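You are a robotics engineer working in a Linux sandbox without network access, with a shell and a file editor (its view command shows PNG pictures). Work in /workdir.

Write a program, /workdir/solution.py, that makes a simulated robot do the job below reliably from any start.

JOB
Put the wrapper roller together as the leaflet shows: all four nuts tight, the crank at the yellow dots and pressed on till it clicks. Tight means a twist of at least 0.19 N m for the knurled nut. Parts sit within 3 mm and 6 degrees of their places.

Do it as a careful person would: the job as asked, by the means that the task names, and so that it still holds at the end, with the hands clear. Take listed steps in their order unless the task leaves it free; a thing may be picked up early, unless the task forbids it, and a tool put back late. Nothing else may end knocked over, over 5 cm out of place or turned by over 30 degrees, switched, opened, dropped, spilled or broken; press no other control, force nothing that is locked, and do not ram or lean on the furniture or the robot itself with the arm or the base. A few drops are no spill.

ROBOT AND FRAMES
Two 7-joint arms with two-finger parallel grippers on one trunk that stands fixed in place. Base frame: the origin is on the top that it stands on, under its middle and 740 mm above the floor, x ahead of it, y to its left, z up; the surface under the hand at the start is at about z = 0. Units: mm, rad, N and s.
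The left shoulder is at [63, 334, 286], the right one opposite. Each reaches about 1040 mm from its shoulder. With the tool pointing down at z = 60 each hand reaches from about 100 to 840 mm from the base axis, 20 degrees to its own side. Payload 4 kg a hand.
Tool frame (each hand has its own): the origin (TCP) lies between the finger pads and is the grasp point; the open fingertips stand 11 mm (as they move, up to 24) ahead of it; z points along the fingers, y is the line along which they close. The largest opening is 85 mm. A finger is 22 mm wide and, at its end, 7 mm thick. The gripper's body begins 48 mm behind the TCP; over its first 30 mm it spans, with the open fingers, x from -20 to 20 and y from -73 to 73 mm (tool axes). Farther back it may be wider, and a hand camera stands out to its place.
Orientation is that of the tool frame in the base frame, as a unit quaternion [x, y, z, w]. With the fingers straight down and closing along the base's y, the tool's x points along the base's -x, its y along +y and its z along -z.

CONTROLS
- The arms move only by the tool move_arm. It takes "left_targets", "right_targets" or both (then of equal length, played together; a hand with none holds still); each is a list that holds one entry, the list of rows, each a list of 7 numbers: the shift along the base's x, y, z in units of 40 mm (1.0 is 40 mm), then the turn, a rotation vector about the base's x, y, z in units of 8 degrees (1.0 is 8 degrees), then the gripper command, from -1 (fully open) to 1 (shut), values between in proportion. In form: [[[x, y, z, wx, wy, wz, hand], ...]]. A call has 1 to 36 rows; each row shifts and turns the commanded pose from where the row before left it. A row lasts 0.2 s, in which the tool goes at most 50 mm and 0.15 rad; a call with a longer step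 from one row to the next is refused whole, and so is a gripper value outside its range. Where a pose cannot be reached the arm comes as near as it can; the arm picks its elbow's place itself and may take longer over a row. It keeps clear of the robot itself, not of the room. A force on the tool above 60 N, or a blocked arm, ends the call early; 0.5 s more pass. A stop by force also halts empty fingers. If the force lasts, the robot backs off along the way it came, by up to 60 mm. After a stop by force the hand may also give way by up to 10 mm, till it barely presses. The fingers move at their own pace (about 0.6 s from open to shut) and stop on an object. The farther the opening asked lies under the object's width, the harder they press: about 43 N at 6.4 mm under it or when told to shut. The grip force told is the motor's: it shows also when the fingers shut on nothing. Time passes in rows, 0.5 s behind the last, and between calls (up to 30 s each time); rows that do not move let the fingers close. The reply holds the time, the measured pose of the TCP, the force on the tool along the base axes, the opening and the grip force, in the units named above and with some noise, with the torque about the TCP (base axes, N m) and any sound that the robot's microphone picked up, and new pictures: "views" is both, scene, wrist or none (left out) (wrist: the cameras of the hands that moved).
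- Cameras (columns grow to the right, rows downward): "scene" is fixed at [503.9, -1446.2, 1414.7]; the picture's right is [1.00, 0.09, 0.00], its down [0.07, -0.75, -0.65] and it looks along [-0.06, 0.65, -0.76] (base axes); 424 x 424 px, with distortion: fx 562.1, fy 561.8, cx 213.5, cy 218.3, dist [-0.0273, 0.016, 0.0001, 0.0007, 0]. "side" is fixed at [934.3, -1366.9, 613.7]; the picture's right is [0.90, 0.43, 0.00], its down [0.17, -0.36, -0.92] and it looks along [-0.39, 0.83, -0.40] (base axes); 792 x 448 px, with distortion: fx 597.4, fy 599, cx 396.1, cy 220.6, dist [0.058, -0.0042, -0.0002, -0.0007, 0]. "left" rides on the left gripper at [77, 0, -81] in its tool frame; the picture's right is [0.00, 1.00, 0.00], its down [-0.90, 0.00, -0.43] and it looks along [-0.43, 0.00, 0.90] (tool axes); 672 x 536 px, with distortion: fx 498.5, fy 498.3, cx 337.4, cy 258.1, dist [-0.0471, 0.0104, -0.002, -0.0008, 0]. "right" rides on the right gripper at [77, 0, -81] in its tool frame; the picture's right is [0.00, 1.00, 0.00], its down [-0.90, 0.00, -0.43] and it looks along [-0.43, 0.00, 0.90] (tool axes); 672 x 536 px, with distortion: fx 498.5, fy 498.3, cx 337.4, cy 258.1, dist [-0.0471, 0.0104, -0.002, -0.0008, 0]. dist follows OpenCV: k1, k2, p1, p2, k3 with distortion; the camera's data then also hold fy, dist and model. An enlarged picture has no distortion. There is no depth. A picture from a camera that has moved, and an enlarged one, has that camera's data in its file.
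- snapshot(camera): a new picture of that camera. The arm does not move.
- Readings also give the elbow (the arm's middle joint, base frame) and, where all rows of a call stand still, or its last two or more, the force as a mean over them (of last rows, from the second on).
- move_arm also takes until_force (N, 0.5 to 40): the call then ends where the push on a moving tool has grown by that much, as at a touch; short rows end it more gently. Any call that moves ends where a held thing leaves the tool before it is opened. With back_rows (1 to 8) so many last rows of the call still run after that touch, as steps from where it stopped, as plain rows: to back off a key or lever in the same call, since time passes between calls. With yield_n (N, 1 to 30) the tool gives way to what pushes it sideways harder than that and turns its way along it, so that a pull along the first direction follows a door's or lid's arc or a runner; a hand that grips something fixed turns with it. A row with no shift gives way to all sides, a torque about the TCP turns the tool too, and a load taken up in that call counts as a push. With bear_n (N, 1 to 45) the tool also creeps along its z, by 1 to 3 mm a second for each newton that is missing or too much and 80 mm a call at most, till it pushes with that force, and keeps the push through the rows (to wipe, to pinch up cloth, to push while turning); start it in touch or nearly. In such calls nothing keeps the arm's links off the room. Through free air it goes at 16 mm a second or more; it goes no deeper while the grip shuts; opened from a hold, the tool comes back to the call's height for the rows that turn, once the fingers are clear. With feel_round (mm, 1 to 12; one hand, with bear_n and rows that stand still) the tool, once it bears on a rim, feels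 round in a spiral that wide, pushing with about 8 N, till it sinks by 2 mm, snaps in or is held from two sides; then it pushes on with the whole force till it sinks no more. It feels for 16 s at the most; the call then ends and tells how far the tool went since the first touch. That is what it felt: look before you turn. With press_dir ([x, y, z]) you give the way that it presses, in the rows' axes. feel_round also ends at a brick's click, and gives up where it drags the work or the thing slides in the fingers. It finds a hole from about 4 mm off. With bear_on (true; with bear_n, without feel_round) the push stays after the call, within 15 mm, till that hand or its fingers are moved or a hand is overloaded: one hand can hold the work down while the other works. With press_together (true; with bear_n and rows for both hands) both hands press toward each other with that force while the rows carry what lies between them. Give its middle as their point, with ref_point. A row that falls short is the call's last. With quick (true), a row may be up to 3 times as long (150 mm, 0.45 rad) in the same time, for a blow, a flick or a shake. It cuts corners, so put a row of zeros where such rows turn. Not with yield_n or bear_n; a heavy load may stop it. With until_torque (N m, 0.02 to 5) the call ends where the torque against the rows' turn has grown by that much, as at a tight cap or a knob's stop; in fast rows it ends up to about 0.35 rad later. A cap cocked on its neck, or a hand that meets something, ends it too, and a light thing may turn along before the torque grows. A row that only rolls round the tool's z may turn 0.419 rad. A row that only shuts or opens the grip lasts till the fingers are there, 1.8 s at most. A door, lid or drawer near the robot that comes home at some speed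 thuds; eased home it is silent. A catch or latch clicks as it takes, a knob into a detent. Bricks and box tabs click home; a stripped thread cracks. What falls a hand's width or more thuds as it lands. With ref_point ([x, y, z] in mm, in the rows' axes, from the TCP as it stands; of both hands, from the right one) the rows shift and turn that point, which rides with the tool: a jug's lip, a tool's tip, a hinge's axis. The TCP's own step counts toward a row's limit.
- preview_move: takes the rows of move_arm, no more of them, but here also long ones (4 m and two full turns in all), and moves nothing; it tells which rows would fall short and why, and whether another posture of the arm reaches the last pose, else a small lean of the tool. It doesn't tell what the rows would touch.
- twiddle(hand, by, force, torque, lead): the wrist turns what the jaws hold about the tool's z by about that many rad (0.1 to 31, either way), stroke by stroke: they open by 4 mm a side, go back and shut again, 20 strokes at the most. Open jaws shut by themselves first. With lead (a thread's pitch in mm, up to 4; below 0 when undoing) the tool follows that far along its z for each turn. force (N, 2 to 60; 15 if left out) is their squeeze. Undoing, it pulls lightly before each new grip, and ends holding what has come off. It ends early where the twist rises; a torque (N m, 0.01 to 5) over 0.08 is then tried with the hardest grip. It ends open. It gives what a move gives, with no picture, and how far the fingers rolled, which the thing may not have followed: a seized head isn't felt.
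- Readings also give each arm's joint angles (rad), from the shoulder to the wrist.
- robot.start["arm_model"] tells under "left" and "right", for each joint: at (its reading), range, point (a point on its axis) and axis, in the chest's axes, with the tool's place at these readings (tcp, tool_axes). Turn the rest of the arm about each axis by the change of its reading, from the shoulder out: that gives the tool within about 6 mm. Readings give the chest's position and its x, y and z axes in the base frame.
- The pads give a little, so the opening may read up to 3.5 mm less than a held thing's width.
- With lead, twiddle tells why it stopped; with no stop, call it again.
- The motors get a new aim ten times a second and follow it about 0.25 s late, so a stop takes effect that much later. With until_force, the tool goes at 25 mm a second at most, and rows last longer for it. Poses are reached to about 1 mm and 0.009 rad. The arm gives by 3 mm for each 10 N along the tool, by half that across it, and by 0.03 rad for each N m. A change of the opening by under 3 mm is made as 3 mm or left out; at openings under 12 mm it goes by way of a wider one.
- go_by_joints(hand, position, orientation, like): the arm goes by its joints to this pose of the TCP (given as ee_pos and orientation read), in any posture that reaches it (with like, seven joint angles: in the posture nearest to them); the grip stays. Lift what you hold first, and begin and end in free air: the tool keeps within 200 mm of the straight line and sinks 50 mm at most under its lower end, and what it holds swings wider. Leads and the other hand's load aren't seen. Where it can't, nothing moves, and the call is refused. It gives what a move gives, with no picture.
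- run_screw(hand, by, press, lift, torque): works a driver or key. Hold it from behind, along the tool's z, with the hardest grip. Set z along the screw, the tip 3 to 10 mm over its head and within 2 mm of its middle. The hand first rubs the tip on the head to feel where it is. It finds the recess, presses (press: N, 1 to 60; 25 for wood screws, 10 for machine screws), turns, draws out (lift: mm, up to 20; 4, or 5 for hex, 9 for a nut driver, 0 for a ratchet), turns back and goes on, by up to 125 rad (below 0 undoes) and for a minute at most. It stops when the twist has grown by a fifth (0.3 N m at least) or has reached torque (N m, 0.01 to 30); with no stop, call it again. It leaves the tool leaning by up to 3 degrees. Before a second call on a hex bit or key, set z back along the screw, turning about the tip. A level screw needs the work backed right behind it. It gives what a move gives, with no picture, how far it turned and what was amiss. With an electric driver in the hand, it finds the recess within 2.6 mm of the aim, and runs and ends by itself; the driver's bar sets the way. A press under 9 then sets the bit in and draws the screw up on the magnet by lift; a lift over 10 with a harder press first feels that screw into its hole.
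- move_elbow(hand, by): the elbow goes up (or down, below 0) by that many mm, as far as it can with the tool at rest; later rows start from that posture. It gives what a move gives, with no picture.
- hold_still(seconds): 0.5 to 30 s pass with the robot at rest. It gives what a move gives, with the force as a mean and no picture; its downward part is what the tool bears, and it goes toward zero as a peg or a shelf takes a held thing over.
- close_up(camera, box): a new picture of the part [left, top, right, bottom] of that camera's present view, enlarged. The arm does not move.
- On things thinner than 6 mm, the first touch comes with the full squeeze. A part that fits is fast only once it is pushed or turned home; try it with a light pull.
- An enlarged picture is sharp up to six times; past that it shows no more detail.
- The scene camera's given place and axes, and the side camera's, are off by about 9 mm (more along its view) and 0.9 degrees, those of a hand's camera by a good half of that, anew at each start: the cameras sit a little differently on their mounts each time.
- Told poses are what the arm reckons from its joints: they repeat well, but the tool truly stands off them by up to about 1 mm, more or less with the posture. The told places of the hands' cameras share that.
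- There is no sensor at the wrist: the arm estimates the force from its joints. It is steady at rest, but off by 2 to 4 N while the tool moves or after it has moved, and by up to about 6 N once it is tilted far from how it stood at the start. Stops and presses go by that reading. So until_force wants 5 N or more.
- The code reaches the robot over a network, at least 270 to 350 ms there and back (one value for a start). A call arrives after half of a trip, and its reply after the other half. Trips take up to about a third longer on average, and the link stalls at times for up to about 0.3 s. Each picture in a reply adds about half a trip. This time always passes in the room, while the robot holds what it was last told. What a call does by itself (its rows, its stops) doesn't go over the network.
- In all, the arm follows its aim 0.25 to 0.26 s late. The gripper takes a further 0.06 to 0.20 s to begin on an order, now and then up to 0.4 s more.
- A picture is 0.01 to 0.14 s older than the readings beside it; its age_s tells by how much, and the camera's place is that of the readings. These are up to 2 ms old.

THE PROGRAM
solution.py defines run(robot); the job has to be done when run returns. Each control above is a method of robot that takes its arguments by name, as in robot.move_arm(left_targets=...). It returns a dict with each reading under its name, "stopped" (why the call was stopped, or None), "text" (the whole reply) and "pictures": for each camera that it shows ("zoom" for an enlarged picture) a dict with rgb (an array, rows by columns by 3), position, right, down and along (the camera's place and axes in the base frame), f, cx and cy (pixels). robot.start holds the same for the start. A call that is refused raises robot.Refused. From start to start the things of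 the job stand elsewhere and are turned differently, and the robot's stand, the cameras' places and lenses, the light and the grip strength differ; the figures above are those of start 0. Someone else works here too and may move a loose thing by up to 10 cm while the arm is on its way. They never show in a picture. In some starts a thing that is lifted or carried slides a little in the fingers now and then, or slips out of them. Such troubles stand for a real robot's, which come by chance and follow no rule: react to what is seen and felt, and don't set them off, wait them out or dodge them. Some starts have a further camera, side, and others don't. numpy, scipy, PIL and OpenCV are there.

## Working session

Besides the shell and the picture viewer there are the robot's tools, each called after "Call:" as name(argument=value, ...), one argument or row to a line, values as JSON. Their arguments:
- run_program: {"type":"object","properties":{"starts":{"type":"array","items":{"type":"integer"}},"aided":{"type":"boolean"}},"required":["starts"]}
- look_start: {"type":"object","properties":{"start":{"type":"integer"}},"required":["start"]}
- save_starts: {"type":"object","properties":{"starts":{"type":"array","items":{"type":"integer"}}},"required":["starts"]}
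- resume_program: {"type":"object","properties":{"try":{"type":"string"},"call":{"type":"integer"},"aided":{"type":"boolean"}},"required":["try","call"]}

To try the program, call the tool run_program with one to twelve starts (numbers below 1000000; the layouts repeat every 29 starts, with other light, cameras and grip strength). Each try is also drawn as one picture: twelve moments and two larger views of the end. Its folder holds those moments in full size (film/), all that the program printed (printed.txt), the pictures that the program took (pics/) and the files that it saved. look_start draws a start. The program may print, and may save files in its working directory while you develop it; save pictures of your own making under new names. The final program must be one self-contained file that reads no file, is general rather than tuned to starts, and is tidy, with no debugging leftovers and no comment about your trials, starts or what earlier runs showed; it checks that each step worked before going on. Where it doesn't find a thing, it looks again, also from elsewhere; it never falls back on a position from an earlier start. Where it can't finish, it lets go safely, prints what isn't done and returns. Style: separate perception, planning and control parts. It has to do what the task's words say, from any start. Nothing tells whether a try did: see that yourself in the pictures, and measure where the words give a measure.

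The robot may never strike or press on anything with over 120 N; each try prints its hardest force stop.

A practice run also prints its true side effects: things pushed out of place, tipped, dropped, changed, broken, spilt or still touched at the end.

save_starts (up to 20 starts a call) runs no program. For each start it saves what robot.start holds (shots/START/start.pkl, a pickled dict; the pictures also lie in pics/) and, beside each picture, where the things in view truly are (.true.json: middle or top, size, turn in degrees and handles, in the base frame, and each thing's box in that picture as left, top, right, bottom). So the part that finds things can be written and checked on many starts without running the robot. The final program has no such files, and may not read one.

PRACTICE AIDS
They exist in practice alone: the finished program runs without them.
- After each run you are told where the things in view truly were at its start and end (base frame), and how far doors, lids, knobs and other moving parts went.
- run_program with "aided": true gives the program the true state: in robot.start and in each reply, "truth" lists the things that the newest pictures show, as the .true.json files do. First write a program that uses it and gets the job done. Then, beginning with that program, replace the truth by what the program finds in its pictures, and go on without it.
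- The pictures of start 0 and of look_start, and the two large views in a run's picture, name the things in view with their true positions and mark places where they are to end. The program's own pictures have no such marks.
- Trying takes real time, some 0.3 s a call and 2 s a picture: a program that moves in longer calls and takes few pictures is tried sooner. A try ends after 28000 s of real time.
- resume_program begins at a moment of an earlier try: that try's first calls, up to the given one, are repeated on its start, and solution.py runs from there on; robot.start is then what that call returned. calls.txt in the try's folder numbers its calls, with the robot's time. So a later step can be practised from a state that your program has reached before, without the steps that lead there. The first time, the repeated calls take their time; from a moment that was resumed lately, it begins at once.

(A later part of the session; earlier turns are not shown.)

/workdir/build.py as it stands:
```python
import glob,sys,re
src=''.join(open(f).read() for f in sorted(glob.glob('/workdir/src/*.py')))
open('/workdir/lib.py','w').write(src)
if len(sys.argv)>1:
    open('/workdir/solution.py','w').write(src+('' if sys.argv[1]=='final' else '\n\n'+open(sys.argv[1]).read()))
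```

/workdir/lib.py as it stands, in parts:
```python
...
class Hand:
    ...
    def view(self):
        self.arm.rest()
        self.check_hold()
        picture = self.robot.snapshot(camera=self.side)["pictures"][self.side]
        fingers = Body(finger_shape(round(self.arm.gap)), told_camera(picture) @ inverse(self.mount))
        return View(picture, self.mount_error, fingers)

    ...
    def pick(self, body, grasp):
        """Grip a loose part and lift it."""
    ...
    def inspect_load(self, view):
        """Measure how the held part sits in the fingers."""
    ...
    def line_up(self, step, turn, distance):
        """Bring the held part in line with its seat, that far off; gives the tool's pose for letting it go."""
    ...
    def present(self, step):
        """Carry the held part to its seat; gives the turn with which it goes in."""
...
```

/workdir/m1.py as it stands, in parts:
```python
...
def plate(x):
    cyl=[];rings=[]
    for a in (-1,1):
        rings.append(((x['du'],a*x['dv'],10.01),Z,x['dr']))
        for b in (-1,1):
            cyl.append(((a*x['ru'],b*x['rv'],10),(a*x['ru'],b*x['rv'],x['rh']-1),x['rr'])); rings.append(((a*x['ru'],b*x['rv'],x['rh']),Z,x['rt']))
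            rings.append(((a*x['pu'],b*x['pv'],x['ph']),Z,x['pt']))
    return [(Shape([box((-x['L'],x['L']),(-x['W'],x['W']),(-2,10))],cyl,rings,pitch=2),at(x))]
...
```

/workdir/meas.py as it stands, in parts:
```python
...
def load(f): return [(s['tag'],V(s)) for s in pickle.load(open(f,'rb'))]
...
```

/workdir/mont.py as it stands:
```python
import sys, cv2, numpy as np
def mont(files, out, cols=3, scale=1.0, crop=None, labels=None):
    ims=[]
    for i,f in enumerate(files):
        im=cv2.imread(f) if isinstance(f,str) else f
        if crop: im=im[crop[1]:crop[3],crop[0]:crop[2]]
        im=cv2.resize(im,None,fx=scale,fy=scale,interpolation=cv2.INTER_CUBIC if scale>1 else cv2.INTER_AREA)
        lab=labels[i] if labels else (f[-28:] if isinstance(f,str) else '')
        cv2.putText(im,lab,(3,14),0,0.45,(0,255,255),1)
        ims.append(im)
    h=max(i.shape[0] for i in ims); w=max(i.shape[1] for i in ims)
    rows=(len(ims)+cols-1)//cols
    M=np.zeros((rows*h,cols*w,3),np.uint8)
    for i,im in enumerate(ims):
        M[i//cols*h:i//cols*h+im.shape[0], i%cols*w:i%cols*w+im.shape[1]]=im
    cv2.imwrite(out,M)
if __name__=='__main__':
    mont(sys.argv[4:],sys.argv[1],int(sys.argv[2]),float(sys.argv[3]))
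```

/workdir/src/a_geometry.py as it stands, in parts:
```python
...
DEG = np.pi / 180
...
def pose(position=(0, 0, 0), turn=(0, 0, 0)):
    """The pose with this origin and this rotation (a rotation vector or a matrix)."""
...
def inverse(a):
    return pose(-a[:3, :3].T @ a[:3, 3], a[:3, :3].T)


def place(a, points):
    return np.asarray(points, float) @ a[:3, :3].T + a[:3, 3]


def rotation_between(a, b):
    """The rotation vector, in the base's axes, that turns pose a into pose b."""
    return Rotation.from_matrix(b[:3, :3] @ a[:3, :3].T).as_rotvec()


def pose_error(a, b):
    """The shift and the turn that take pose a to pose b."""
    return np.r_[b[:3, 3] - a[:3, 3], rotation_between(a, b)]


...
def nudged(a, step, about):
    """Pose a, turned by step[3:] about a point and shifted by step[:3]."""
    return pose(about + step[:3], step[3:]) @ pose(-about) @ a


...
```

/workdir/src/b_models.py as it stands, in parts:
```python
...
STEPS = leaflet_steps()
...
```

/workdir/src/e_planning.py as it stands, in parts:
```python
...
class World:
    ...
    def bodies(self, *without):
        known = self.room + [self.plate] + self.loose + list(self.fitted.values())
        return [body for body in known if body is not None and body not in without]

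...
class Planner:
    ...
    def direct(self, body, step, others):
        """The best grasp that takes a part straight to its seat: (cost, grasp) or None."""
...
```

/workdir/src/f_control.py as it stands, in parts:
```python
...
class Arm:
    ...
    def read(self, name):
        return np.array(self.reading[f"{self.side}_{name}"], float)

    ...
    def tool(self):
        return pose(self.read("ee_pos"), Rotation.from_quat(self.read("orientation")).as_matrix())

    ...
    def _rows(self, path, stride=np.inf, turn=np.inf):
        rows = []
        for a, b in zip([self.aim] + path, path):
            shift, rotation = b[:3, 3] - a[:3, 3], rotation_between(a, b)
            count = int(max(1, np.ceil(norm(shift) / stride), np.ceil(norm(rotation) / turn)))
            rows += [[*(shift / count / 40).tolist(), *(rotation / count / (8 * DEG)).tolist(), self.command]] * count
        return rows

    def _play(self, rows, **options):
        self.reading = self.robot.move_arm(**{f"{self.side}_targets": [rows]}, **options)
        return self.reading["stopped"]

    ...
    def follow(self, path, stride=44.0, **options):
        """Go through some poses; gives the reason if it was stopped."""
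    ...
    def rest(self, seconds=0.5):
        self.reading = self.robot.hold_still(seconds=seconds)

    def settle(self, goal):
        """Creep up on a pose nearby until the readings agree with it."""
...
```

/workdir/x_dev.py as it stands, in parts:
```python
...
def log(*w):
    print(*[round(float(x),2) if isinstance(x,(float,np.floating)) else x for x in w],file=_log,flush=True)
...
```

```bash
cd /workdir && cat src/g_hand.py src/h_job.py; cat runs/014_start10/calls.txt | tail -110 | cut -c1-200
```

```text
class Hand:
    """One arm with its camera, at work on the things of the world."""

    PARKED = {"left": (0.8, -0.3, 0, 0.9, 0, 0.9), "right": (-0.3, -0.3, 0, 0.9, 0, 0.9)}

    def __init__(self, robot, side, world):
        self.robot, self.side, self.world = robot, side, world
        self.arm = Arm(robot, side)
        self.planner = Planner(self.arm.kinematics, world)
        self.mount = inverse(self.arm.tool) @ told_camera(robot.start["pictures"][side])
        self.mount_error = np.eye(4)
        self.load = None
        self.width = 0.0

    # ---- getting about

    def park(self):
        """Draw the arm up and back, out of the other one's way."""
        arm = self.arm
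        arm.follow([arm.kinematics.within_reach(pose((-20, -20, max(380 - arm.aim[2, 3], 0))) @ arm.aim)])
        arm.take_posture(np.r_[self.PARKED[self.side], arm.read("joint angles")[6]])

    def move(self, path, stride=44.0, **options):
        """Follow a path that should be free."""
        stopped = self.arm.follow(path, stride, **options)
        self.check_hold()
        if stopped or norm(self.arm.tool[:3, 3] - path[-1][:3, 3]) > 8:
            raise Setback(f"the {self.side} arm did not get there ({stopped})")

    def travel(self, goal):
        """Go over the top of everything to a pose; gives False, and stays, if there is no way."""
        arm = self.arm
        routes = self.planner.routes(arm.aim, goal, arm.gap, self.load)
        tried = []
        for route in itertools.islice(routes, 4):
            if arm.reaches(route):
                self.move(route)
                return True
            tried.append(route)
        if tried:
            leave, arrive = (arm.kinematics.within_reach(pose(70 * Z) @ tried[0][index]) for index in (0, -2))
            if arm.kinematics.posture(arrive) is not None and arm.reaches([tried[0][0], leave]):
                self.move([tried[0][0], leave])
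                reposed = arm.repose(arrive)
                log("   repose", reposed)
                self.check_hold()
                if reposed and arm.reaches(tried[0][-2:]):
                    self.move(tried[0][-2:])
                    return True
        return False

    def check_hold(self):
        if self.load and self.arm.gap < self.width - 5.5:
            self.load = None
            raise Dropped("the part slipped out of the fingers")

    # ---- looking

    def view(self):
        self.arm.rest()
        self.check_hold()
        picture = self.robot.snapshot(camera=self.side)["pictures"][self.side]
        fingers = Body(finger_shape(round(self.arm.gap)), told_camera(picture) @ inverse(self.mount))
        return View(picture, self.mount_error, fingers)

    def look_at(self, point, distance, facing=None):
        """A view of a point from about that far, or None if the camera can't get there."""
        facing = heading(self.arm.aim @ TOOL_DOWN) if facing is None else facing
        for tool in itertools.islice(self.planner.viewpoints(self.mount, point, distance, facing), 0, 16, 4):
            if self.travel(tool):
                return self.view()
        return None

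    def calibrate(self, plate):
        """Look at the plate from many sides to learn how the camera sits; gives the plate and the views."""
        views = []
        for facing, lean, distance in ((105, -25, 330), (135, 12, 400), (180, -5, 340), (225, 10, 400),
                                       (270, -25, 330), (330, 0, 340)):
            tool = tool_pose((0, 0, 0), heading(plate.pose) + facing * DEG, lean * DEG)
            tool[:3, 3] = place(plate.pose, 45 * Z) - place(tool @ self.mount, distance * Z)
            if self.arm.kinematics.effort(tool) < 1 and self.travel(tool):
                views.append(self.view())
        if len(views) < 3:
            raise Setback("the plate could not be seen from enough sides")
        self.mount_error, plate = calibrate(views, plate)
        supports = [view.support(plate) for view in views]
        log("calibrated", self.mount_error[:3, 3], np.round(supports, 2), plate.pose[:3, 3])
        if np.median(supports) < 0.55:
            raise Setback("the views of the plate do not agree")
        return plate, views

    # ---- picking up and putting down

    def pick(self, body, grasp):
        """Grip a loose part and lift it."""
        arm, world = self.arm, self.world
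        arm.open_to(grasp.opening)
        if not self.travel(arm.kinematics.within_reach(backed(body.pose @ grasp.tool, 65), 6)):
            raise Setback(f"there is no way to the {body.kind}")
        view = self.view()
        seen = sighted(view, body, world.bodies(body))
        world.loose.remove(body)
        if seen is None:
            raise Moved(body)
        world.loose.append(seen)
        log("  pick", body.kind, seen.centre, "off", seen.centre - body.centre, rotation_between(body.pose, seen.pose)[2] / DEG,
            "support", round(view.support(seen, world.bodies(seen)), 2), "lean", round(np.arccos(-arm.tool[2, 2]) / DEG))
        if norm(seen.corners - body.corners).max() > 6:
            raise Setback(f"the {body.kind} lies otherwise than thought")
        offset = arm.tool[:3, 3] - view.hand.pose[:3, 3]
        tool = pose(offset) @ seen.pose @ grasp.tool
        retreat = [backed(tool, distance) for distance in (30, 65)]
        if not arm.reaches([retreat[0], tool]):
            raise Setback(f"the arm does not reach the {body.kind}")
        stopped = arm.follow([backed(tool, 45)], 10, until_force=8) or arm.follow([tool], 5, until_force=8)
        if not stopped:
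            arm.settle(tool)
            arm.open_to(grasp.width - 9)
            log("  gap", arm.gap, arm.read("gripper_force"), arm.read("wrist_force"))
        if stopped or not grasp.width - 4.5 < arm.gap < grasp.width + 2.5:
            arm.open_to(grasp.opening)
            arm.follow(retreat[1:], 20)
            world.loose.remove(seen)
            raise Moved(seen)
        world.loose.remove(seen)
        self.load, self.width = seen.at(inverse(grasp.tool)), grasp.width
        self.move([pose(6 * Z) @ tool], 4)
        self.move([arm.kinematics.within_reach(pose(6 * Z) @ pose_, 6) for pose_ in retreat], 15)

    def inspect_load(self, view):
        """Measure how the held part sits in the fingers."""
        tool = view.hand.pose
        held = held_pose(view, self.load.at(tool @ self.load.pose), self.world.bodies())
        change = pose_error(self.load.pose, inverse(tool) @ held.pose)
        log("  load", change[:3], change[3:] / DEG, round(view.support(held, self.world.bodies()), 2), self.arm.gap)
        self.load = held.at(inverse(tool) @ held.pose)
        return held

    def let_go(self, play):
        """Open the fingers a little and draw them back."""
        arm = self.arm
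        self.load = None
        arm.open_to(self.width + play)
        arm.follow([backed(arm.aim, 40)], 8, until_force=15)

    def put_down(self, put):
        """Set the held part on the table."""
        arm = self.arm
        if not self.travel(backed(put.pose @ inverse(self.load.pose), 45)):
            raise Setback("there is no way to a free spot")
        self.inspect_load(self.view())
        tool = put.pose @ inverse(self.load.pose)
        self.move([pose(8 * Z) @ tool], 10)
        arm.follow([pose(-2 * Z) @ tool], 1.5, until_force=5)
        self.let_go(18)
        self.world.loose.append(put)

    # ---- fitting

    def line_up(self, step, turn, distance):
        """Bring the held part in line with its seat, that far off; gives the tool's pose for letting it go."""
        arm = self.arm
        for _ in range(4):
            view = self.view()
            held = self.inspect_load(view)
            seat = seat_in_view(view, self.world, step, held)
            goal = pose(arm.tool[:3, 3] - view.hand.pose[:3, 3]) @ seat @ step.release @ turn @ inverse(self.load.pose)
            way = seat[:3, :3] @ (inverse(step.seat)[:3, :3] @ step.way)
            error = pose_error(arm.tool, pose(distance * way) @ goal)
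            aside = error[:3] - way * (error[:3] @ way)
            log("  line up", error[:3], error[3:] / DEG)
            if norm(aside) < 0.35 and norm(error[:3]) < 1.5 and norm(error[3:]) < 0.4 * DEG:
                break
            if error[:3] @ way < -8:
                arm.settle(pose(aside - error[:3] + distance * way) @ goal)
                self.move([pose(way * (error[:3] @ way)) @ arm.aim], 5, until_force=8)
            else:
                arm.settle(pose(distance * way) @ goal)
        return goal, way

    def push(self, goal, way, stages, force):
        """Go straight toward a goal in stages of (distance left, stride); gives the distance left at the end."""
        arm = self.arm
        for left, stride in stages:
            step = left - (arm.tool[:3, 3] - goal[:3, 3]) @ way
            if step < 0 and arm.follow([pose(step * way) @ arm.aim], stride, until_force=force):
                break
        arm.rest()
        self.check_hold()
        error = pose_error(goal, arm.tool)
        log("  pushed", error[:3], error[3:] / DEG, arm.read("wrist_force"), arm.read("torque"))
        return error[:3] @ way

    def present(self, step):
        """Carry the held part to its seat; gives the turn with which it goes in."""
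        world = self.world
        fit = self.planner.fitting(step, Grasp(inverse(self.load.pose), self.width, self.width, 0), world.bodies())
        if fit is None:
            raise Setback(f"the {step.kind} can't go in as it is held")
        way = world.plate.pose[:3, :3] @ step.way
        there = pose((step.entry + 12) * way) @ world.plate.pose @ step.seat @ step.release @ fit[1]
        there = pose(max(ROD_TOP + 12 - self.load.at(there).corners[:, 2].min(), 0) * Z) @ there
        if not self.travel(there @ inverse(self.load.pose)):
            raise Setback(f"there is no way to the place of the {step.name}")
        return fit[1]

    def insert(self, step):
        """Lower the held part into its seat and let it go."""
        turn = self.present(step)
        for attempt in range(4):
            goal, way = self.line_up(step, turn, step.entry + 4)
            left = self.push(goal, way, [(step.entry - 6, 1.5), (5, 5), (-3, 1.5)], 7)
            if left < 1.5:
                self.let_go(8)
                self.world.fitted[step.name] = Body(PARTS[step.kind].shape, self.world.plate.pose @ step.seat @ turn, step.kind)
                return
            self.move([pose((step.entry + 4 - left) * way) @ self.arm.aim], 5)
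        raise Setback(f"the {step.name} does not go in")


class Job:
    """The whole assembly."""

    def __init__(self, robot):
        self.world = World([])
        self.right, self.left = (Hand(robot, side, self.world) for side in ("right", "left"))
        shoulders = [hand.arm.kinematics.shoulder for hand in (self.right, self.left)]
        self.world.room.append(Body(stand_shape(shoulders), np.eye(4), "stand"))
        self.hand = self.right
        self.grey = None

    def find_workplace(self):
        """Find the plate, calibrate the camera on it, and find what stands behind it."""
        hand, world = self.hand, self.world
        for spot in ((380, -300, 0), (300, -220, 0), (330, -380, 0), (420, -220, 0), (250, -300, 0), (450, -400, 0)):
            view = hand.look_at(np.array(spot, float), 470, 90 * DEG)
            plate = view and find_plate(view, world.room)
            if plate:
                break
        else:
            raise Setback("the plate was not found")
        world.plate, views = hand.calibrate(plate)
        self.grey = plate_grey(views, world.plate)
        wall = Body(WALL, world.plate.pose @ pose(LEAFLET_Y * Y), "wall")
        world.room.append(wall)
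        for facing in (105, 60, 150):
            view = hand.look_at(place(world.plate.pose, (0, CRADLE_Y, 40)), 400, heading(world.plate.pose) + facing * DEG)
            found = find_rollers(view, world.plate, self.grey) if view else []
            views += [view] if view else []
            if len(found) == 3:
                break
        else:
            raise Setback("the rollers were not found")
        world.room += [found[0], find_leaflet(views, world.plate)]
        world.loose += found[1:]
        return views

    def notice(self, view, all_rests=False):
        """Add the missing parts that a view shows."""
        world = self.world
        for kind in ("frame", "ramp", "block", "bar", "crank", "nut"):
            if kind in world.missing():
                rests = [up for up in PARTS[kind].rests if all_rests or tilt_of(resting(kind, up, np.zeros(3), 0)) < 0.1]
                world.loose += find_parts(view, kind, rests, self.grey, world.bodies(), world.on_bench)

    def survey(self, centre, radius, views=(), all_rests=False):
        """Look over the table about a point until no part is missing."""
        world = self.world
        spots = world.spots(30)
        spots = spots[norm((spots - centre)[:, :2]) < radius]
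        views = list(views)
        for _ in range(20):
            for view in views:
                self.notice(view, all_rests)
            for view in views:
                spots = spots[~covered(view, spots, world.bodies())]
            spots = spots[np.min([body.distance(spots + 5 * Z) for body in world.bodies()], 0) > 8]
            log("survey", len(spots), world.missing())
            if not world.missing() or not len(spots):
                return
            weights = np.exp(-2 * (norm(spots - centre) / radius) ** 2)
            target = spots[np.argmax((norm(spots[:, None] - spots) < 150) @ weights)]
            views = list(filter(None, [self.hand.look_at(target, 430)]))
            spots = spots[norm(spots - target) > (45 if views else 100)]

    def attempt(self, step):
        """Fetch a part for a step and fit it, or else move one to where it can be fetched better."""
        world, hand = self.world, self.hand
        parts = [body for body in world.loose if body.kind == step.kind]
        plans = [(*plan, body) for body in parts for plan in [hand.planner.direct(body, step, world.bodies(body))] if plan]
        if plans:
            _, grasp, body = min(plans, key=lambda plan: plan[0])
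            hand.pick(body, grasp)
            hand.insert(step)
            return
        for body in parts:
            grasp = hand.planner.relay(body, step)
            if grasp:
                put = hand.planner.shelf(body, grasp, step)
                hand.pick(body, grasp)
                hand.put_down(put)
                return
        raise Setback(f"no {step.kind} can be gripped")

    def prepare(self):
        self.left.park()
        views = self.find_workplace()
        self.survey(self.world.plate.centre * (1, 1, 0), 620, views)

    def do(self, step):
        for _ in range(6):
            try:
                self.attempt(step)
            except Moved as moved:
                log("MOVED", moved)
                self.survey(moved.spot, 160)
            if step.name in self.world.fitted:
                return
        raise Setback(f"the {step.name} could not be fitted")
101 205.0 s move_arm
102 206.3 s hold_still
103 207.4 s move_arm
104 208.8 s hold_still
105 209.8 s move_arm
106 211.2 s hold_still
107 212.3 s move_arm
108 213.7 s hold_still
109 214.1 s snapshot
110 216.9 s move_arm
111 218.7 s move_arm
112 220.1 s hold_still
113 221.4 s hold_still
114 223.3 s move_arm
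115 224.7 s hold_still
116 225.1 s snapshot
117 227.6 s move_arm
118 232.8 s move_arm
119 234.8 s move_arm
120 236.2 s hold_still
121 237.6 s hold_still
122 239.4 s move_arm
123 241.8 s move_arm
124 243.2 s move_arm
125 243.6 s preview_move
126 245.5 s move_arm
127 246.9 s hold_still
128 247.3 s snapshot
129 248.0 s preview_move
130 249.6 s move_arm
131 252.3 s move_arm
132 253.4 s move_arm
133 254.8 s hold_still
134 255.8 s move_arm
135 257.3 s hold_still
136 258.3 s move_arm
137 259.7 s hold_still
138 260.8 s move_arm
139 262.1 s hold_still
140 263.2 s move_arm
141 264.6 s hold_still
142 265.9 s move_arm
143 267.2 s move_arm
144 269.3 s move_arm
145 269.7 s preview_move
146 276.2 s move_arm
147 277.5 s hold_still
148 277.9 s snapshot
149 279.2 s move_arm
150 280.6 s hold_still
151 281.8 s move_arm
152 283.1 s hold_still
153 284.4 s move_arm
154 285.7 s hold_still
155 286.7 s move_arm
156 288.1 s hold_still
157 289.2 s move_arm
158 290.5 s hold_still
159 291.6 s move_arm
160 292.9 s hold_still
161 293.4 s snapshot
162 294.7 s move_arm
163 296.0 s hold_still
164 297.1 s move_arm
165 298.4 s hold_still
166 299.6 s move_arm
167 301.0 s hold_still
168 302.3 s hold_still
169 302.7 s snapshot
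170 305.3 s move_arm
171 310.5 s move_arm
172 312.5 s move_arm
173 313.9 s hold_still
174 315.3 s hold_still
175 321.1 s move_arm
176 322.5 s hold_still
177 322.9 s snapshot
178 325.4 s move_arm
179 327.2 s move_arm
180 328.6 s hold_still
181 329.9 s hold_still
182 331.6 s move_arm
183 333.0 s hold_still
184 333.5 s snapshot
185 336.0 s move_arm
186 337.8 s move_arm
187 339.1 s hold_still
188 340.6 s hold_still
189 342.2 s move_arm
190 343.7 s hold_still
191 344.1 s snapshot
192 345.4 s move_arm
193 346.9 s hold_still
194 347.9 s move_arm
195 349.2 s hold_still
196 350.3 s move_arm
197 351.7 s hold_still
198 352.8 s move_arm
199 354.2 s hold_still
200 355.2 s move_arm
201 356.6 s hold_still
202 357.6 s move_arm
203 359.0 s hold_still
204 359.3 s snapshot
205 361.8 s move_arm
206 367.1 s move_arm
207 369.1 s move_arm
208 370.5 s hold_still
209 371.8 s hold_still
210 377.7 s move_arm
```

```bash
cd /workdir && ls shots/10 shots/10/pics runs/014_start10 runs/014_start10/pics | head -70; python3 -c "
import json
d=json.load(open('shots/10/pics/000_scene.true.json'))
print(json.dumps(d)[:3500])
"; cat runs/014_start10/printed.txt
```

```text
runs/014_start10:
calls.txt
ck_0.pkl
ck_1.pkl
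film
film.png
log.txt
pics
printed.txt
solution.py

runs/014_start10/pics:
000_left.json
000_left.png
000_right.json
000_right.png
000_scene.json
000_scene.png
000_side.json
000_side.png
008_right.json
008_right.png
012_right.json
012_right.png
017_right.json
017_right.png
022_right.json
022_right.png
027_right.json
027_right.png
032_right.json
032_right.png
037_right.json
037_right.png
043_right.json
043_right.png
049_right.json
049_right.png
056_right.json
056_right.png
062_right.json
062_right.png
068_right.json
068_right.png
073_right.json
073_right.png
079_right.json
079_right.png
085_right.json
085_right.png
090_right.json
090_right.png
095_right.json
095_right.png
100_right.json
100_right.png
106_right.json
106_right.png
120_right.json
120_right.png
134_right.json
134_right.png
142_right.json
142_right.png
156_right.json
156_right.png
178_right.json
178_right.png
192_right.json
192_right.png
{"time_s": 0.0, "things": [{"name": "side frame", "centre": [229.0, -301.0, 44.0], "size": [18.0, 82.0, 88.0], "yaw": -40.0, "tilt": 0, "foot_top_z": [0.0, 89.0], "box": [216, 152, 249, 193]}, {"name": "bridge bar", "centre": [54.0, -429.0, 6.0], "size": [18.0, 82.0, 12.0], "yaw": -35.0, "tilt": 0, "foot_top_z": [0.0, 12.0], "box": [161, 146, 188, 159]}, {"name": "bearing block", "centre": [320.0, -210.0, 17.0], "size": [26.0, 33.0, 33.0], "yaw": 151.0, "tilt": 0, "foot_top_z": [0.0, 33.0], "box": [267, 190, 284, 207]}, {"name": "bearing block", "centre": [219.0, -142.0, 17.0], "size": [26.0, 33.0, 33.0], "yaw": -30.0, "tilt": 0, "foot_top_z": [0.0, 33.0], "box": [281, 163, 296, 181]}, {"name": "dough ramp", "centre": [196.0, -488.0, 29.0], "size": [132.0, 40.0, 58.0], "yaw": 100.0, "tilt": 0, "foot_top_z": [0.0, 58.0], "box": [129, 160, 185, 197]}, {"name": "side frame", "centre":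 [389.0, -537.0, 44.0], "size": [18.0, 82.0, 88.0], "yaw": -46.0, "tilt": 0, "foot_top_z": [0.0, 89.0], "box": [123, 205, 162, 253]}, {"name": "bridge bar", "centre": [525.0, -577.0, 6.0], "size": [18.0, 82.0, 12.0], "yaw": 35.0, "tilt": 0, "foot_top_z": [0.0, 12.0], "box": [110, 276, 149, 308]}, {"name": "bearing block", "centre": [611.0, -420.0, 17.0], "size": [26.0, 33.0, 33.0], "yaw": 77.0, "tilt": 0, "foot_top_z": [0.0, 33.0], "box": [207, 299, 222, 324]}, {"name": "bearing block", "centre": [355.0, -729.0, 17.0], "size": [26.0, 33.0, 33.0], "yaw": -9.0, "tilt": 0, "foot_top_z": [0.0, 33.0], "box": [47, 229, 68, 248]}, {"name": "dough ramp", "centre": [527.0, -486.0, 29.0], "size": [132.0, 40.0, 58.0], "yaw": -37.0, "tilt": 0, "foot_top_z": [0.0, 58.0], "box": [147, 250, 198, 315]}, {"name": "drive roller", "centre": [449.0, -298.0, 29.0], "size": [32.0, 32.0, 229.0], "yaw": 44.0, "tilt": 90, "foot_top_z": [13.0, 45.0], "box": [224, 203, 286, 273]}, {"name": "pressure roller", "centre": [492.0, -242.0, 29.0], "size": [32.0, 32.0, 209.0], "yaw": 44.0, "tilt": 90, "foot_top_z": [13.0, 45.0], "box": [259, 214, 314, 282]}, {"name": "knurled nut", "centre": [231.0, -214.0, 7.0], "size": [25.0, 24.0, 14.0], "yaw": 115.0, "tilt": 0, "foot_top_z": [0.0, 14.0], "box": [259, 176, 269, 184]}, {"name": "knurled nut", "centre": [505.0, -623.0, 7.0], "size": [25.0, 24.0, 14.0], "yaw": -29.0, "tilt": 0, "foot_top_z": [0.0, 14.0], "box": [100, 280, 113, 293]}, {"name": "knurled nut", "centre": [599.0, -612.0, 7.0], "size": [25.0, 24.0, 14.0], "yaw": -148.0, "tilt": 0, "foot_top_z": [0.0, 14.0], "box": [105, 318, 120, 332]}, {"name": "crank", "centre": [720.0, -491.0, 10.0], "size": [64.0, 20.0, 62.0], "yaw": 36.0, "tilt": 90, "foot_top_z": [0.0, 20.0], "box": [177, 348, 205, 400]}]}
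FAILED Setback('the dotted frame does not go in')
```

```bash
cd /workdir && python3 mont.py v/m.png 2 1.0 runs/014_start10/pics/100_right.png runs/014_start10/pics/178_right.png && cat devlib.py | head -80
```

```text
import json,cv2,pickle,numpy as np
from lib import *
np.set_printoptions(precision=2,suppress=True,linewidth=170)
def loadpic(f):
    d=json.load(open(f[:-4]+'.json')); d['rgb']=cv2.imread(f)[:,:,::-1].copy(); return d
def draw(view,bodies,img=None,s=1,col=(0,255,0),blockers=()):
    if img is None: img=cv2.resize(view.rgb[:,:,::-1].copy(),None,fx=s,fy=s,interpolation=cv2.INTER_CUBIC)
    for b in bodies:
        _,px,_=view.trace(b,blockers)
        for x,y in (px+.5)*s-.5:
            img[int(round(y)),int(round(x))]=col
    return img
import glob
from mont import mont
def survey(r):
    d=pickle.load(open(glob.glob(f'runs/{r}/survey.pkl')[0],'rb'))
    vs=[View(s['pic'],d['err'],Body(finger_shape(85),s['tool'])) for s in d['shots']]
    return d,vs,Body(PLATE,d['plate'],'plate')
RUNS=['011_start10','012_start2','012_start25','012_start28','013_start0','013_start5','013_start13','013_start6','013_start20']
TRUTH=pickle.load(open('/workdir/truth.pkl','rb'))
NAME={'side frame':'frame','bridge bar':'bar','bearing block':'block','dough ramp':'ramp','knurled nut':'nut','crank':'crank','drive roller':'drive roller','pressure roller':'pressure roller'}
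def truth_bodies(s):
    out=[]
    for t in TRUTH[s%29]:
        k=NAME[t['name']]
        if k in('crank','drive roller','pressure roller'): continue
        out.append(Body(PARTS[k].shape,pose((*t['centre'][:2],0),(0,0,t['yaw']*DEG)),k))
    return out
def crop(view,body,size=160,others=(),pad=1.5):
    c=view.project(body.centre); r=body.shape.radius*view.scale(body.centre)*pad; s=size/(2*r)
    A=np.array([[s,0,size/2-s*c[0]],[0,s,size/2-s*c[1]]])
    im=cv2.warpAffine(view.rgb[:,:,::-1].copy(),A,(size,size),flags=cv2.INTER_CUBIC)
    for b,col in [(body,(0,255,0))]+[(o,(255,0,255)) for o in others]:
        for x,y in view.trace(b)[1]@A[:,:2].T+A[:,2]:
            if 0<=x<size-1 and 0<=y<size-1: im[int(round(y)),int(round(x))]=col
    return im
def truth_world(s):
    st=pickle.load(open(f'/workdir/shots/{s}/start.pkl','rb')); K=Kinematics(st,'right')
    stand=Body(stand_shape([K.shoulder,Kinematics(st,'left').shoulder]),np.eye(4),'stand')
    R={NAME[t['name']]:t for t in TRUTH[s]}; a,b=np.array(R['drive roller']['centre']),np.array(R['pressure roller']['centre'])
    c=place(spin(Z,45*DEG),(a+b)/2); u=round((c[0]-25)/50)*50+25; v=round((c[1]-167-30)/50)*50+30
    plate=Body(PLATE,spin(Z,-45*DEG)@pose((u,v,0)),'plate'); yaw=spin(Z,(R['drive roller']['yaw']-90)*DEG)
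    room=[stand,Body(CRADLE,pose((*((a+b)/2)[:2],0))@yaw,'cradle'),Body(LEAFLET,plate.pose@pose((0,255,0)),'leaflet'),Body(WALL,plate.pose@pose((0,255,0)),'wall')]
    loose=truth_bodies(s)+[Body(PARTS[k].shape,pose(R[k]['centre'])@yaw,k) for k in ('drive roller','pressure roller')]
    return K,World(room,plate,loose)
```

View /workdir/v/m.png

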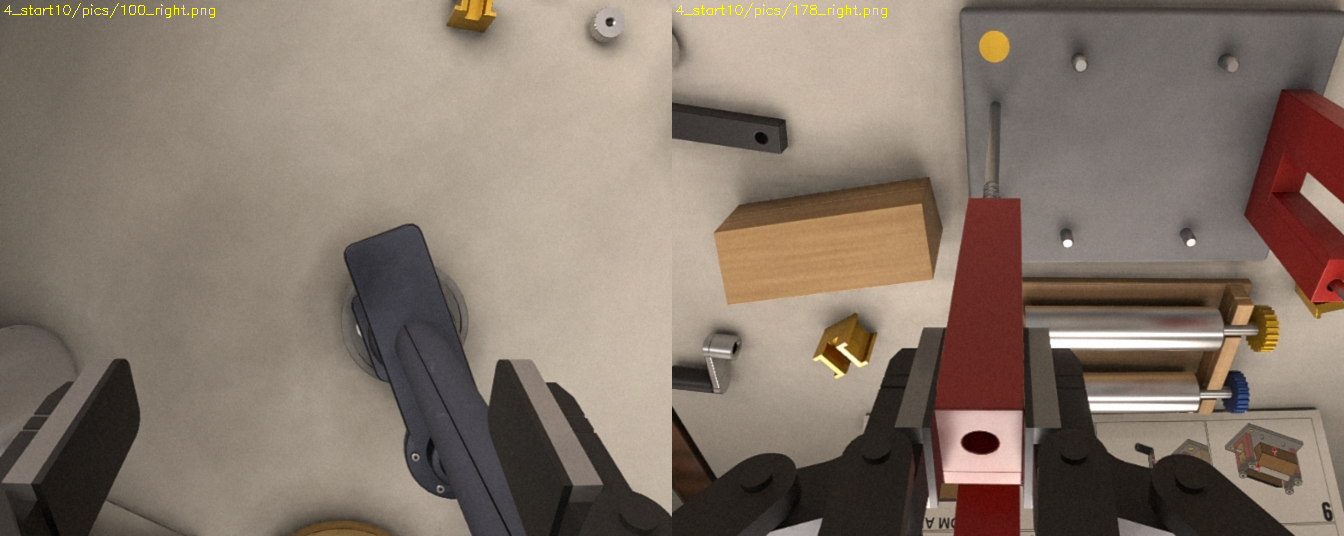

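```bash
cd /workdir && cat > e1.py <<'EOF'
step=STEPS[1]; world=job.world; hand=job.hand; arm=hand.arm
body=[b for b in world.loose if b.kind=='frame'][0]
_,grasp=hand.planner.direct(body,step,world.bodies(body))
hand.pick(body,grasp); turn=hand.present(step)
goal,way=hand.line_up(step,turn,step.entry+6)
log('TRUTH',[t for t in robot.last.get('truth',[])][:0])
top=arm.aim.copy(); R=world.plate.pose[:3,:3]
log('call',robot.n, 'load in plate', place(inverse(world.plate.pose),(arm.tool@hand.load.pose)[:3,3]))
for dx,dy in [(0,0),(0.7,0),(1.4,0),(2.1,0),(3,0),(5,0),(-0.7,0),(-1.4,0),(-2.1,0),(-3,0),(0,0.7),(0,1.4),(0,2.1),(0,3),(0,-0.7),(0,-1.4),(0,-2.1),(0,-3)]:
    a=pose(R@(dx,dy,0))@top
    arm.follow([pose(3*Z)@a,a],3); arm.rest()
    p0=place(inverse(world.plate.pose),(arm.tool@hand.load.pose)[:3,3]); f0=arm.read('wrist_force')
    st=arm._play(arm._rows([pose(-34*Z)@a],1.5),until_force=6)
    f1=arm.read('wrist_force'); arm.rest(); arm.aim=arm.tool if st else pose(-34*Z)@a
    p1=place(inverse(world.plate.pose),(arm.tool@hand.load.pose)[:3,3])
    log((dx,dy),p0,'->',p1,'stop' if st else '', (st or '')[:18],f0,f1,arm.read('wrist_force'))
    arm.follow([pose((0,0,top[2,3]-arm.aim[2,3]))@arm.aim],6)
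    arm.follow([nudged(arm.aim,pose_error(arm.aim,top),arm.aim[:3,3])],6)
hand.inspect_load(hand.view())
EOF
echo '{"steps":1,"resume":"014_start10/ck_1.pkl","extra":"e1.py"}' > cfg.json; python3 build.py x_dev.py
```

```text
(no output)
```

Call:
resume_program(
  try="014_start10",
  call=123,
)

```text
start 10: the program ran to its end; ended at 490 s after 149 calls; force stops 0; side effects: wr frame0 is still touched; picture: runs/015_start10/film.png
truly, at the start (base frame, mm): side frame middle [229.0, -301.0, 44.0], turned -40.0 degrees; bridge bar middle [54.0, -429.0, 6.0], turned -35.0 degrees; bearing block middle [320.0, -210.0, 17.0], turned 151.0 degrees; bearing block middle [219.0, -142.0, 17.0], turned -30.0 degrees; dough ramp middle [196.0, -488.0, 29.0], turned 100.0 degrees; side frame middle [389.0, -537.0, 44.0], turned -46.0 degrees; bridge bar middle [525.0, -577.0, 6.0], turned 35.0 degrees; bearing block middle [611.0, -420.0, 17.0], turned 77.0 degrees; bearing block middle [355.0, -729.0, 17.0], turned -9.0 degrees; dough ramp middle [527.0, -486.0, 29.0], turned -37.0 degrees; drive roller middle [449.0, -298.0, 29.0], turned 44.0 degrees; pressure roller middle [492.0, -242.0, 29.0], turned 44.0 degrees; knurled nut middle [231.0, -214.0, 7.0], turned 115.0 degrees; knurled nut middle [505.0, -623.0, 7.0], turned -29.0 degrees; knurled nut middle [599.0, -612.0, 7.0], turned -148.0 degrees; crank middle [720.0, -491.0, 10.0], turned 36.0 degrees
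truly, at the end (base frame, mm): side frame middle [418.0, -446.0, 181.0], turned 135.0 degrees; bridge bar middle [54.0, -429.0, 6.0], turned -35.0 degrees; bearing block middle [320.0, -210.0, 17.0], turned 151.0 degrees; bearing block middle [219.0, -142.0, 17.0], turned -30.0 degrees; dough ramp middle [196.0, -488.0, 29.0], turned 100.0 degrees; side frame middle [298.0, -325.0, 58.0], turned 135.0 degrees; bridge bar middle [525.0, -577.0, 6.0], turned 35.0 degrees; bearing block middle [611.0, -420.0, 17.0], turned 77.0 degrees; bearing block middle [355.0, -729.0, 17.0], turned -9.0 degrees; dough ramp middle [527.0, -486.0, 29.0], turned -37.0 degrees; drive roller middle [449.0, -298.0, 29.0], turned 44.0 degrees; pressure roller middle [492.0, -242.0, 29.0], turned 44.0 degrees; knurled nut middle [170.0, -247.0, 7.0], turned 67.0 degrees; knurled nut middle [231.0, -214.0, 7.0], turned 115.0 degrees; knurled nut middle [505.0, -623.0, 7.0], turned -29.0 degrees; knurled nut middle [599.0, -612.0, 7.0], turned -148.0 degrees
```

```bash
cd /workdir && grep -v settle runs/015_start10/log.txt
```

```text
  pick frame [ 228.61 -301.18   44.2 ] off [-0.44  0.08 -0.  ] 0.03 support 0.75 lean 10
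  gap 18.0 24.7 [ 1.  -1.3  1.7]
  load [-1.28  0.01  1.81] [-0.48  0.1  -0.17] 0.87 18.0
   plate [ 0.39 -0.16  0.05] [-0.02 -0.02  0.07] 0.77
  line up [-0.22 -0.93 -4.33] [-0.74 -0.68 -0.06]
  load [-0.03  0.02  0.22] [-0.06  0.11  0.  ] 0.89 18.0
   plate [ 0.42 -0.11  0.01] [-0.03 -0.01  0.04] 0.78
  line up [ 0.04 -0.08  0.14] [-0.16 -0.06 -0.01]
TRUTH []
call 162 load in plate [ 85.64   0.64 135.72]
(0, 0) [ 85.57   0.42 136.52] -> [ 85.01  -0.08 101.86]   [-0.4 -1.6 -2.3] [-0.5 -0.6  0.1] [-0.5 -0.7  0.2]
(0.7, 0) [ 85.57   0.34 135.86] -> [ 85.29   0.06 101.66]   [-1.9 -2.4 -0.8] [-0.6 -1.7 -3.9] [-0.6 -1.6 -3.8]
(1.4, 0) [ 86.42  -0.09 134.96] -> [ 86.42   0.06 114.16] stop stopped in row 17  [-0.6 -1.6 -2. ] [ 0.7 -1.8 -1.9] [ 0.6 -1.7 -2. ]
(2.1, 0) [ 88.6    0.96 135.32] -> [ 88.67   0.47 129.22] stop stopped in row 8 ( [-1.4 -1.1 -0.9] [-0.4 -2.6 -0.5] [-0.4 -2.6 -0.8]
(3, 0) [ 89.82   1.45 135.19] -> [ 89.75   1.38 129.29] stop stopped in row 8 ( [ 0.8  0.5 -1.4] [ 2.2 -1.6 -2.4] [ 2.1 -1.6 -2.2]
(5, 0) [ 90.84   0.5  135.68] -> [ 91.05   0.85 129.18] stop stopped in row 8 ( [ 0.7  0.8 -1.5] [ 1.6 -1.8 -2.5] [ 1.5 -1.6 -2.7]
(-0.7, 0) [ 85.51   0.94 135.86] -> [ 85.37   1.22 113.96] stop stopped in row 18  [ 1.1 -1.3 -1.6] [ 0.6  0.2 -2.2] [ 0.7  0.2 -2.3]
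(-1.4, 0) [ 84.95   0.8  135.86] -> [ 84.45   1.43 114.26] stop stopped in row 17  [-0.9 -1.6 -1.5] [-0.9 -1.   0.4] [-1.  -1.   0.4]
(-2.1, 0) [ 84.77  -0.38 135.36] -> [ 84.7   -0.02 100.96]   [-1.2 -1.4  0.7] [ 0.1 -1.7 -0.4] [ 0.  -1.7 -0.5]
(-3, 0) [ 83.5   -0.38 135.16] -> [ 84.42   0.11 100.87]   [ 0.3 -1.1 -1.9] [ 2.7 -3.6 -0.9] [ 2.7 -3.5 -0.6]
(0, 0.7) [ 86.69   0.72 135.36] -> [ 87.11   0.58 129.36] stop stopped in row 8 ( [ 1.2 -0.9 -1. ] [ 0.1 -1.  -1.5] [ 0.4 -0.5 -1.3]
(0, 1.4) [ 85.84   2.56 135.36] -> [ 85.09   1.91 114.5 ] stop stopped in row 18  [ 0.4 -1.3 -1.7] [ 0.8 -2.7 -1.6] [ 0.2 -3.7 -0.1]
(0, 2.1) [ 86.86   3.39 135.1 ] -> [ 86.32   3.99 129.44] stop stopped in row 8 ( [ 0.5 -1.3 -0.2] [ 0.6  0.4 -2. ] [-0.2  0.5 -2. ]
(0, 3) [ 86.93   3.1  135.15] -> [ 87.07   4.09 129.15] stop stopped in row 8 ( [ 1.   1.2 -0.2] [ 0.2 -1.   0.6] [ 0.4 -1.   0.1]
(0, -0.7) [ 85.97  -0.14 135.92] -> [ 85.75   0.21 101.32]   [ 0.2 -2.6 -1.2] [ 1.4 -1.2 -2.3] [ 1.3 -1.2 -2.1]
(0, -1.4) [ 86.41  -0.77 135.4 ] -> [ 85.91  -0.56 114.  ] stop stopped in row 17  [ 0.7 -1.3 -1.6] [ 0.3 -1.6 -1. ] [ 0.2 -1.4 -1. ]
(0, -2.1) [ 85.63  -1.55 135.8 ] -> [ 86.18  -0.72 128.46] stop stopped in row 8 ( [-0.8 -2.9 -3.7] [ 0.4 -1.1 -0.5] [-0.3 -2.1  0.4]
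(0, -3) [ 86.19  -3.62 136.17] -> [ 86.19  -3.06 129.57] stop stopped in row 8 ( [ 2.2 -2.3 -1.3] [ 1.3 -0.3 -2.4] [ 1.2 -0.3 -2.7]
  load [ 0.19 -0.18  0.17] [ 0.18  0.24 -0.03] 0.9 18.0
```

```bash
cd /workdir && cat > e1.py <<'EOF'
step=STEPS[1]; world=job.world; hand=job.hand; arm=hand.arm
body=[b for b in world.loose if b.kind=='frame'][0]
_,grasp=hand.planner.direct(body,step,world.bodies(body))
hand.pick(body,grasp); turn=hand.present(step)
goal,way=hand.line_up(step,turn,step.entry+6)
top=arm.tool.copy(); R=world.plate.pose[:3,:3]
P=lambda: place(inverse(world.plate.pose),(arm.tool@hand.load.pose)[:3,3])
for dx,dy,w,b in [(0,0,2,8),(1.2,0,2,8),(2.5,0,3,8),(0,2.5,3,6),(-2,-2,4,8),(0,-1.5,2,5)]:
    a=pose(R@(dx,dy,0))@top
    arm.follow([pose(3*Z)@a,a],3); arm.settle(a)
    log('TRY',dx,dy,w,b,P())
    for k in range(4):
        t=robot.last['time_s']
        st=arm._play([[0.0]*6+[arm.command]]*2,bear_n=b,feel_round=w,press_dir=[0,0,-1])
        log('  ',P(),round(robot.last['time_s']-t,1),arm.read('wrist_force'),st, '|', robot.last['text'][:260].split('time_s')[0])
        if P()[2]<15: break
    arm.rest(); log('  rest',P(),arm.read('wrist_force'),rotation_between(top,arm.tool)/DEG); arm.aim=arm.tool
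    arm.follow([pose((0,0,top[2,3]-arm.aim[2,3]))@arm.aim],6)
    hand.inspect_load(hand.view())
log(robot.last['text'])
EOF

```

```text
(no output)
```

Call:
resume_program(
  try="014_start10",
  call=123,
)

```text
start 10: the program ran to its end; ended at 629 s after 161 calls; force stops 0; side effects: wr frame0 is still touched; picture: runs/016_start10/film.png
truly, at the start (base frame, mm): side frame middle [229.0, -301.0, 44.0], turned -40.0 degrees; bridge bar middle [54.0, -429.0, 6.0], turned -35.0 degrees; bearing block middle [320.0, -210.0, 17.0], turned 151.0 degrees; bearing block middle [219.0, -142.0, 17.0], turned -30.0 degrees; dough ramp middle [196.0, -488.0, 29.0], turned 100.0 degrees; side frame middle [389.0, -537.0, 44.0], turned -46.0 degrees; bridge bar middle [525.0, -577.0, 6.0], turned 35.0 degrees; bearing block middle [611.0, -420.0, 17.0], turned 77.0 degrees; bearing block middle [355.0, -729.0, 17.0], turned -9.0 degrees; dough ramp middle [527.0, -486.0, 29.0], turned -37.0 degrees; drive roller middle [449.0, -298.0, 29.0], turned 44.0 degrees; pressure roller middle [492.0, -242.0, 29.0], turned 44.0 degrees; knurled nut middle [231.0, -214.0, 7.0], turned 115.0 degrees; knurled nut middle [505.0, -623.0, 7.0], turned -29.0 degrees; knurled nut middle [599.0, -612.0, 7.0], turned -148.0 degrees; crank middle [720.0, -491.0, 10.0], turned 36.0 degrees
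truly, at the end (base frame, mm): side frame middle [417.0, -446.0, 182.0], turned 135.0 degrees; bridge bar middle [54.0, -429.0, 6.0], turned -35.0 degrees; bearing block middle [320.0, -210.0, 17.0], turned 151.0 degrees; bearing block middle [219.0, -142.0, 17.0], turned -30.0 degrees; dough ramp middle [196.0, -488.0, 29.0], turned 100.0 degrees; side frame middle [298.0, -325.0, 58.0], turned 135.0 degrees; bridge bar middle [525.0, -577.0, 6.0], turned 35.0 degrees; bearing block middle [611.0, -420.0, 17.0], turned 77.0 degrees; bearing block middle [355.0, -729.0, 17.0], turned -9.0 degrees; dough ramp middle [527.0, -486.0, 29.0], turned -37.0 degrees; drive roller middle [449.0, -298.0, 29.0], turned 44.0 degrees; pressure roller middle [492.0, -242.0, 29.0], turned 44.0 degrees; knurled nut middle [170.0, -247.0, 7.0], turned 67.0 degrees; knurled nut middle [231.0, -214.0, 7.0], turned 115.0 degrees; knurled nut middle [505.0, -623.0, 7.0], turned -29.0 degrees; knurled nut middle [599.0, -612.0, 7.0], turned -148.0 degrees
```

```bash
cd /workdir && grep -v settle runs/016_start10/log.txt
```

```text
  pick frame [ 228.98 -301.05   44.2 ] off [-0.07  0.22 -0.  ] 0.05 support 0.8 lean 10
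  gap 18.0 24.5 [-0.2 -1.8  0.5]
  load [-1.2  -0.47  0.92] [-0.03  0.25 -0.31] 0.89 18.0
   plate [ 0.2  -0.05  0.1 ] [-0.02 -0.02  0.08] 0.78
  line up [-0.16 -0.73 -6.04] [-0.27 -0.55 -0.01]
  load [ 0.02 -0.03  0.07] [-0.03  0.06  0.11] 0.9 18.0
   plate [0.18 0.04 0.13] [-0.03 -0.01  0.09] 0.81
  line up [ 0.03  0.41 -0.15] [-0.07 -0.17  0.04]
  load [0.02 0.02 0.03] [-0.01  0.03 -0.02] 0.89 18.0
   plate [0.31 0.05 0.09] [-0.02 -0.02  0.05] 0.78
  line up [ 0.17  0.49 -0.04] [0.23 0.04 0.02]
  load [ 0.07 -0.03  0.02] [-0.    0.05  0.07] 0.9 18.0
   plate [0.23 0.07 0.1 ] [-0.02 -0.02  0.08] 0.78
  line up [-0.13 -0.46 -0.54] [-0.11 -0.02  0.05]
TRY 0 0 2 8 [ 85.05   0.44 136.06]
   [85.19  0.78 55.3 ] 12.9 [ 1.8 -1.8 -2.6] None | 
   [85.85  1.07 13.06] 20.1 [0.1 2.1 6.5] None | 
  rest [85.98  0.94 13.04] [0.2 2.1 6.5] [ 0.39 -0.1   0.28]
  load [ 0.68 -0.12 -0.6 ] [ 0.13  0.62 -0.02] 0.9 18.0
TRY 1.2 0 2 8 [ 87.04  -0.83 136.7 ]
   [ 85.54   0.97 113.81] 4.9 [-2.3 -0.6 -0.8] stopped in row 2 (right hand): it sank and bears again, or is held from two sides; the commanded pose is now the measured one | 
   [85.29 -0.6  33.94] 11.2 [ 0.7 -1.9 -1.7] None | 
   [85.33 -0.21 12.96] 18.7 [2.1 2.4 6.7] None | 
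  rest [85.3  -0.44 12.9 ] [2.1 2.3 7. ] [ 0.3  -0.41  1.23]
  load [ 0.02  0.09 -0.51] [-0.14  0.2   0.2 ] 0.89 18.0
TRY 2.5 0 3 8 [ 87.88  -1.13 136.83]
   [85.18 -0.22 56.46] 12.1 [ 0.4 -0.4 -1.8] None | 
   [86.42 -0.68 13.1 ] 9.8 [-0.1  0.4 -2.7] stopped in row 2 (right hand): it sank and bears again, or is held from two sides; the commanded pose is now the measured one | 
  rest [86.7  -0.68 13.1 ] [-0.1  0.4 -2.6] [-0.02 -0.49 -0.29]
  load [-0.23  0.18 -0.25] [-0.17 -0.12 -0.03] 0.89 18.0
TRY 0 2.5 3 6 [ 85.12   1.71 137.49]
   [85.35  0.68 57.5 ] 10.4 [0.  0.4 0. ] None | 
   [85.19 -0.82 12.75] 24.1 [ 8.8 -5.8  3. ] None | 
  rest [85.15 -0.83 12.75] [ 8.7 -5.7  3.2] [-0.29 -0.64  0.56]
  load [ 0.06 -0.6  -0.27] [0.54 0.15 0.06] 0.88 18.0
TRY -2 -2 4 8 [ 84.11  -2.29 137.26]
   [ 85.15  -1.02 113.98] 5.2 [ 0.5 -1.9 -2.7] stopped in row 2 (right hand): it sank and bears again, or is held from two sides; the commanded pose is now the measured one | 
   [84.9  -0.91 33.39] 9.0 [-1.2 -2.5 -2.6] None | 
   [86.33  1.18 12.74] 18.7 [-4.4 -2.5  8.8] None | 
  rest [86.33  1.18 12.74] [-4.3 -2.4  8.7] [ 0.89 -0.37  0.03]
  load [ 0.24  0.12 -0.39] [-0.1   0.43 -0.06] 0.97 18.0
TRY 0 -1.5 2 5 [ 85.81  -2.46 138.02]
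   [85.93 -0.81 58.5 ] 10.0 [1.9 1.  0.1] None | 
   [86.07 -0.13 13.75] 12.5 [ 1.  -2.  -2.9] stopped in row 2 (right hand): it sank and bears again, or is held from two sides; the commanded pose is now the measured one | 
  rest [86.07 -0.13 13.85] [ 0.9 -2.1 -3. ] [ 1.26 -0.98  0.21]
  load [0.59 0.09 0.03] [-0.07  0.57 -0.02] 0.97 18.0
time_s: 628.1
left_ee_pos: [311.1, 69.2, 969.1]
left_orientation: [-0.066, 0.678, -0.572, 0.457]
left_wrist_force: [1.2, -3.6, -0.9]
left_mean force: [1.18, -3.58, -0.96]
left_torque: [0.16, 0.0, 0.34]
left_finger_gap: 85.2
left_gripper_force: 0.2
left_joint angles: [0.81, -0.3, 0.002, 0.902, 0.012, 0.897, 2.143]
left_elbow: [-22.0, 423.8, 688.0]
right_ee_pos: [394.9, -469.0, 218.6]
right_orientation: [-0.381, 0.918, 0.042, 0.096]
right_wrist_force: [0.6, -1.1, -1.6]
right_mean force: [0.5, -1.05, -1.73]
right_torque: [-0.09, 0.09, 0.05]
right_finger_gap: 18.0
right_gripper_force: 24.8
right_joint angles: [-0.215, 0.208, 0.428, 1.976, -0.356, 0.981, -1.52]
right_elbow: [145.9, -355.1, 696.9]
chest position: [-0.1, -0.1, 285.8]
chest axes: [[1.0, 0.0, 0.0], [0.0, 1.0, 0.0], [0.0, 0.0, 1.0]]
```

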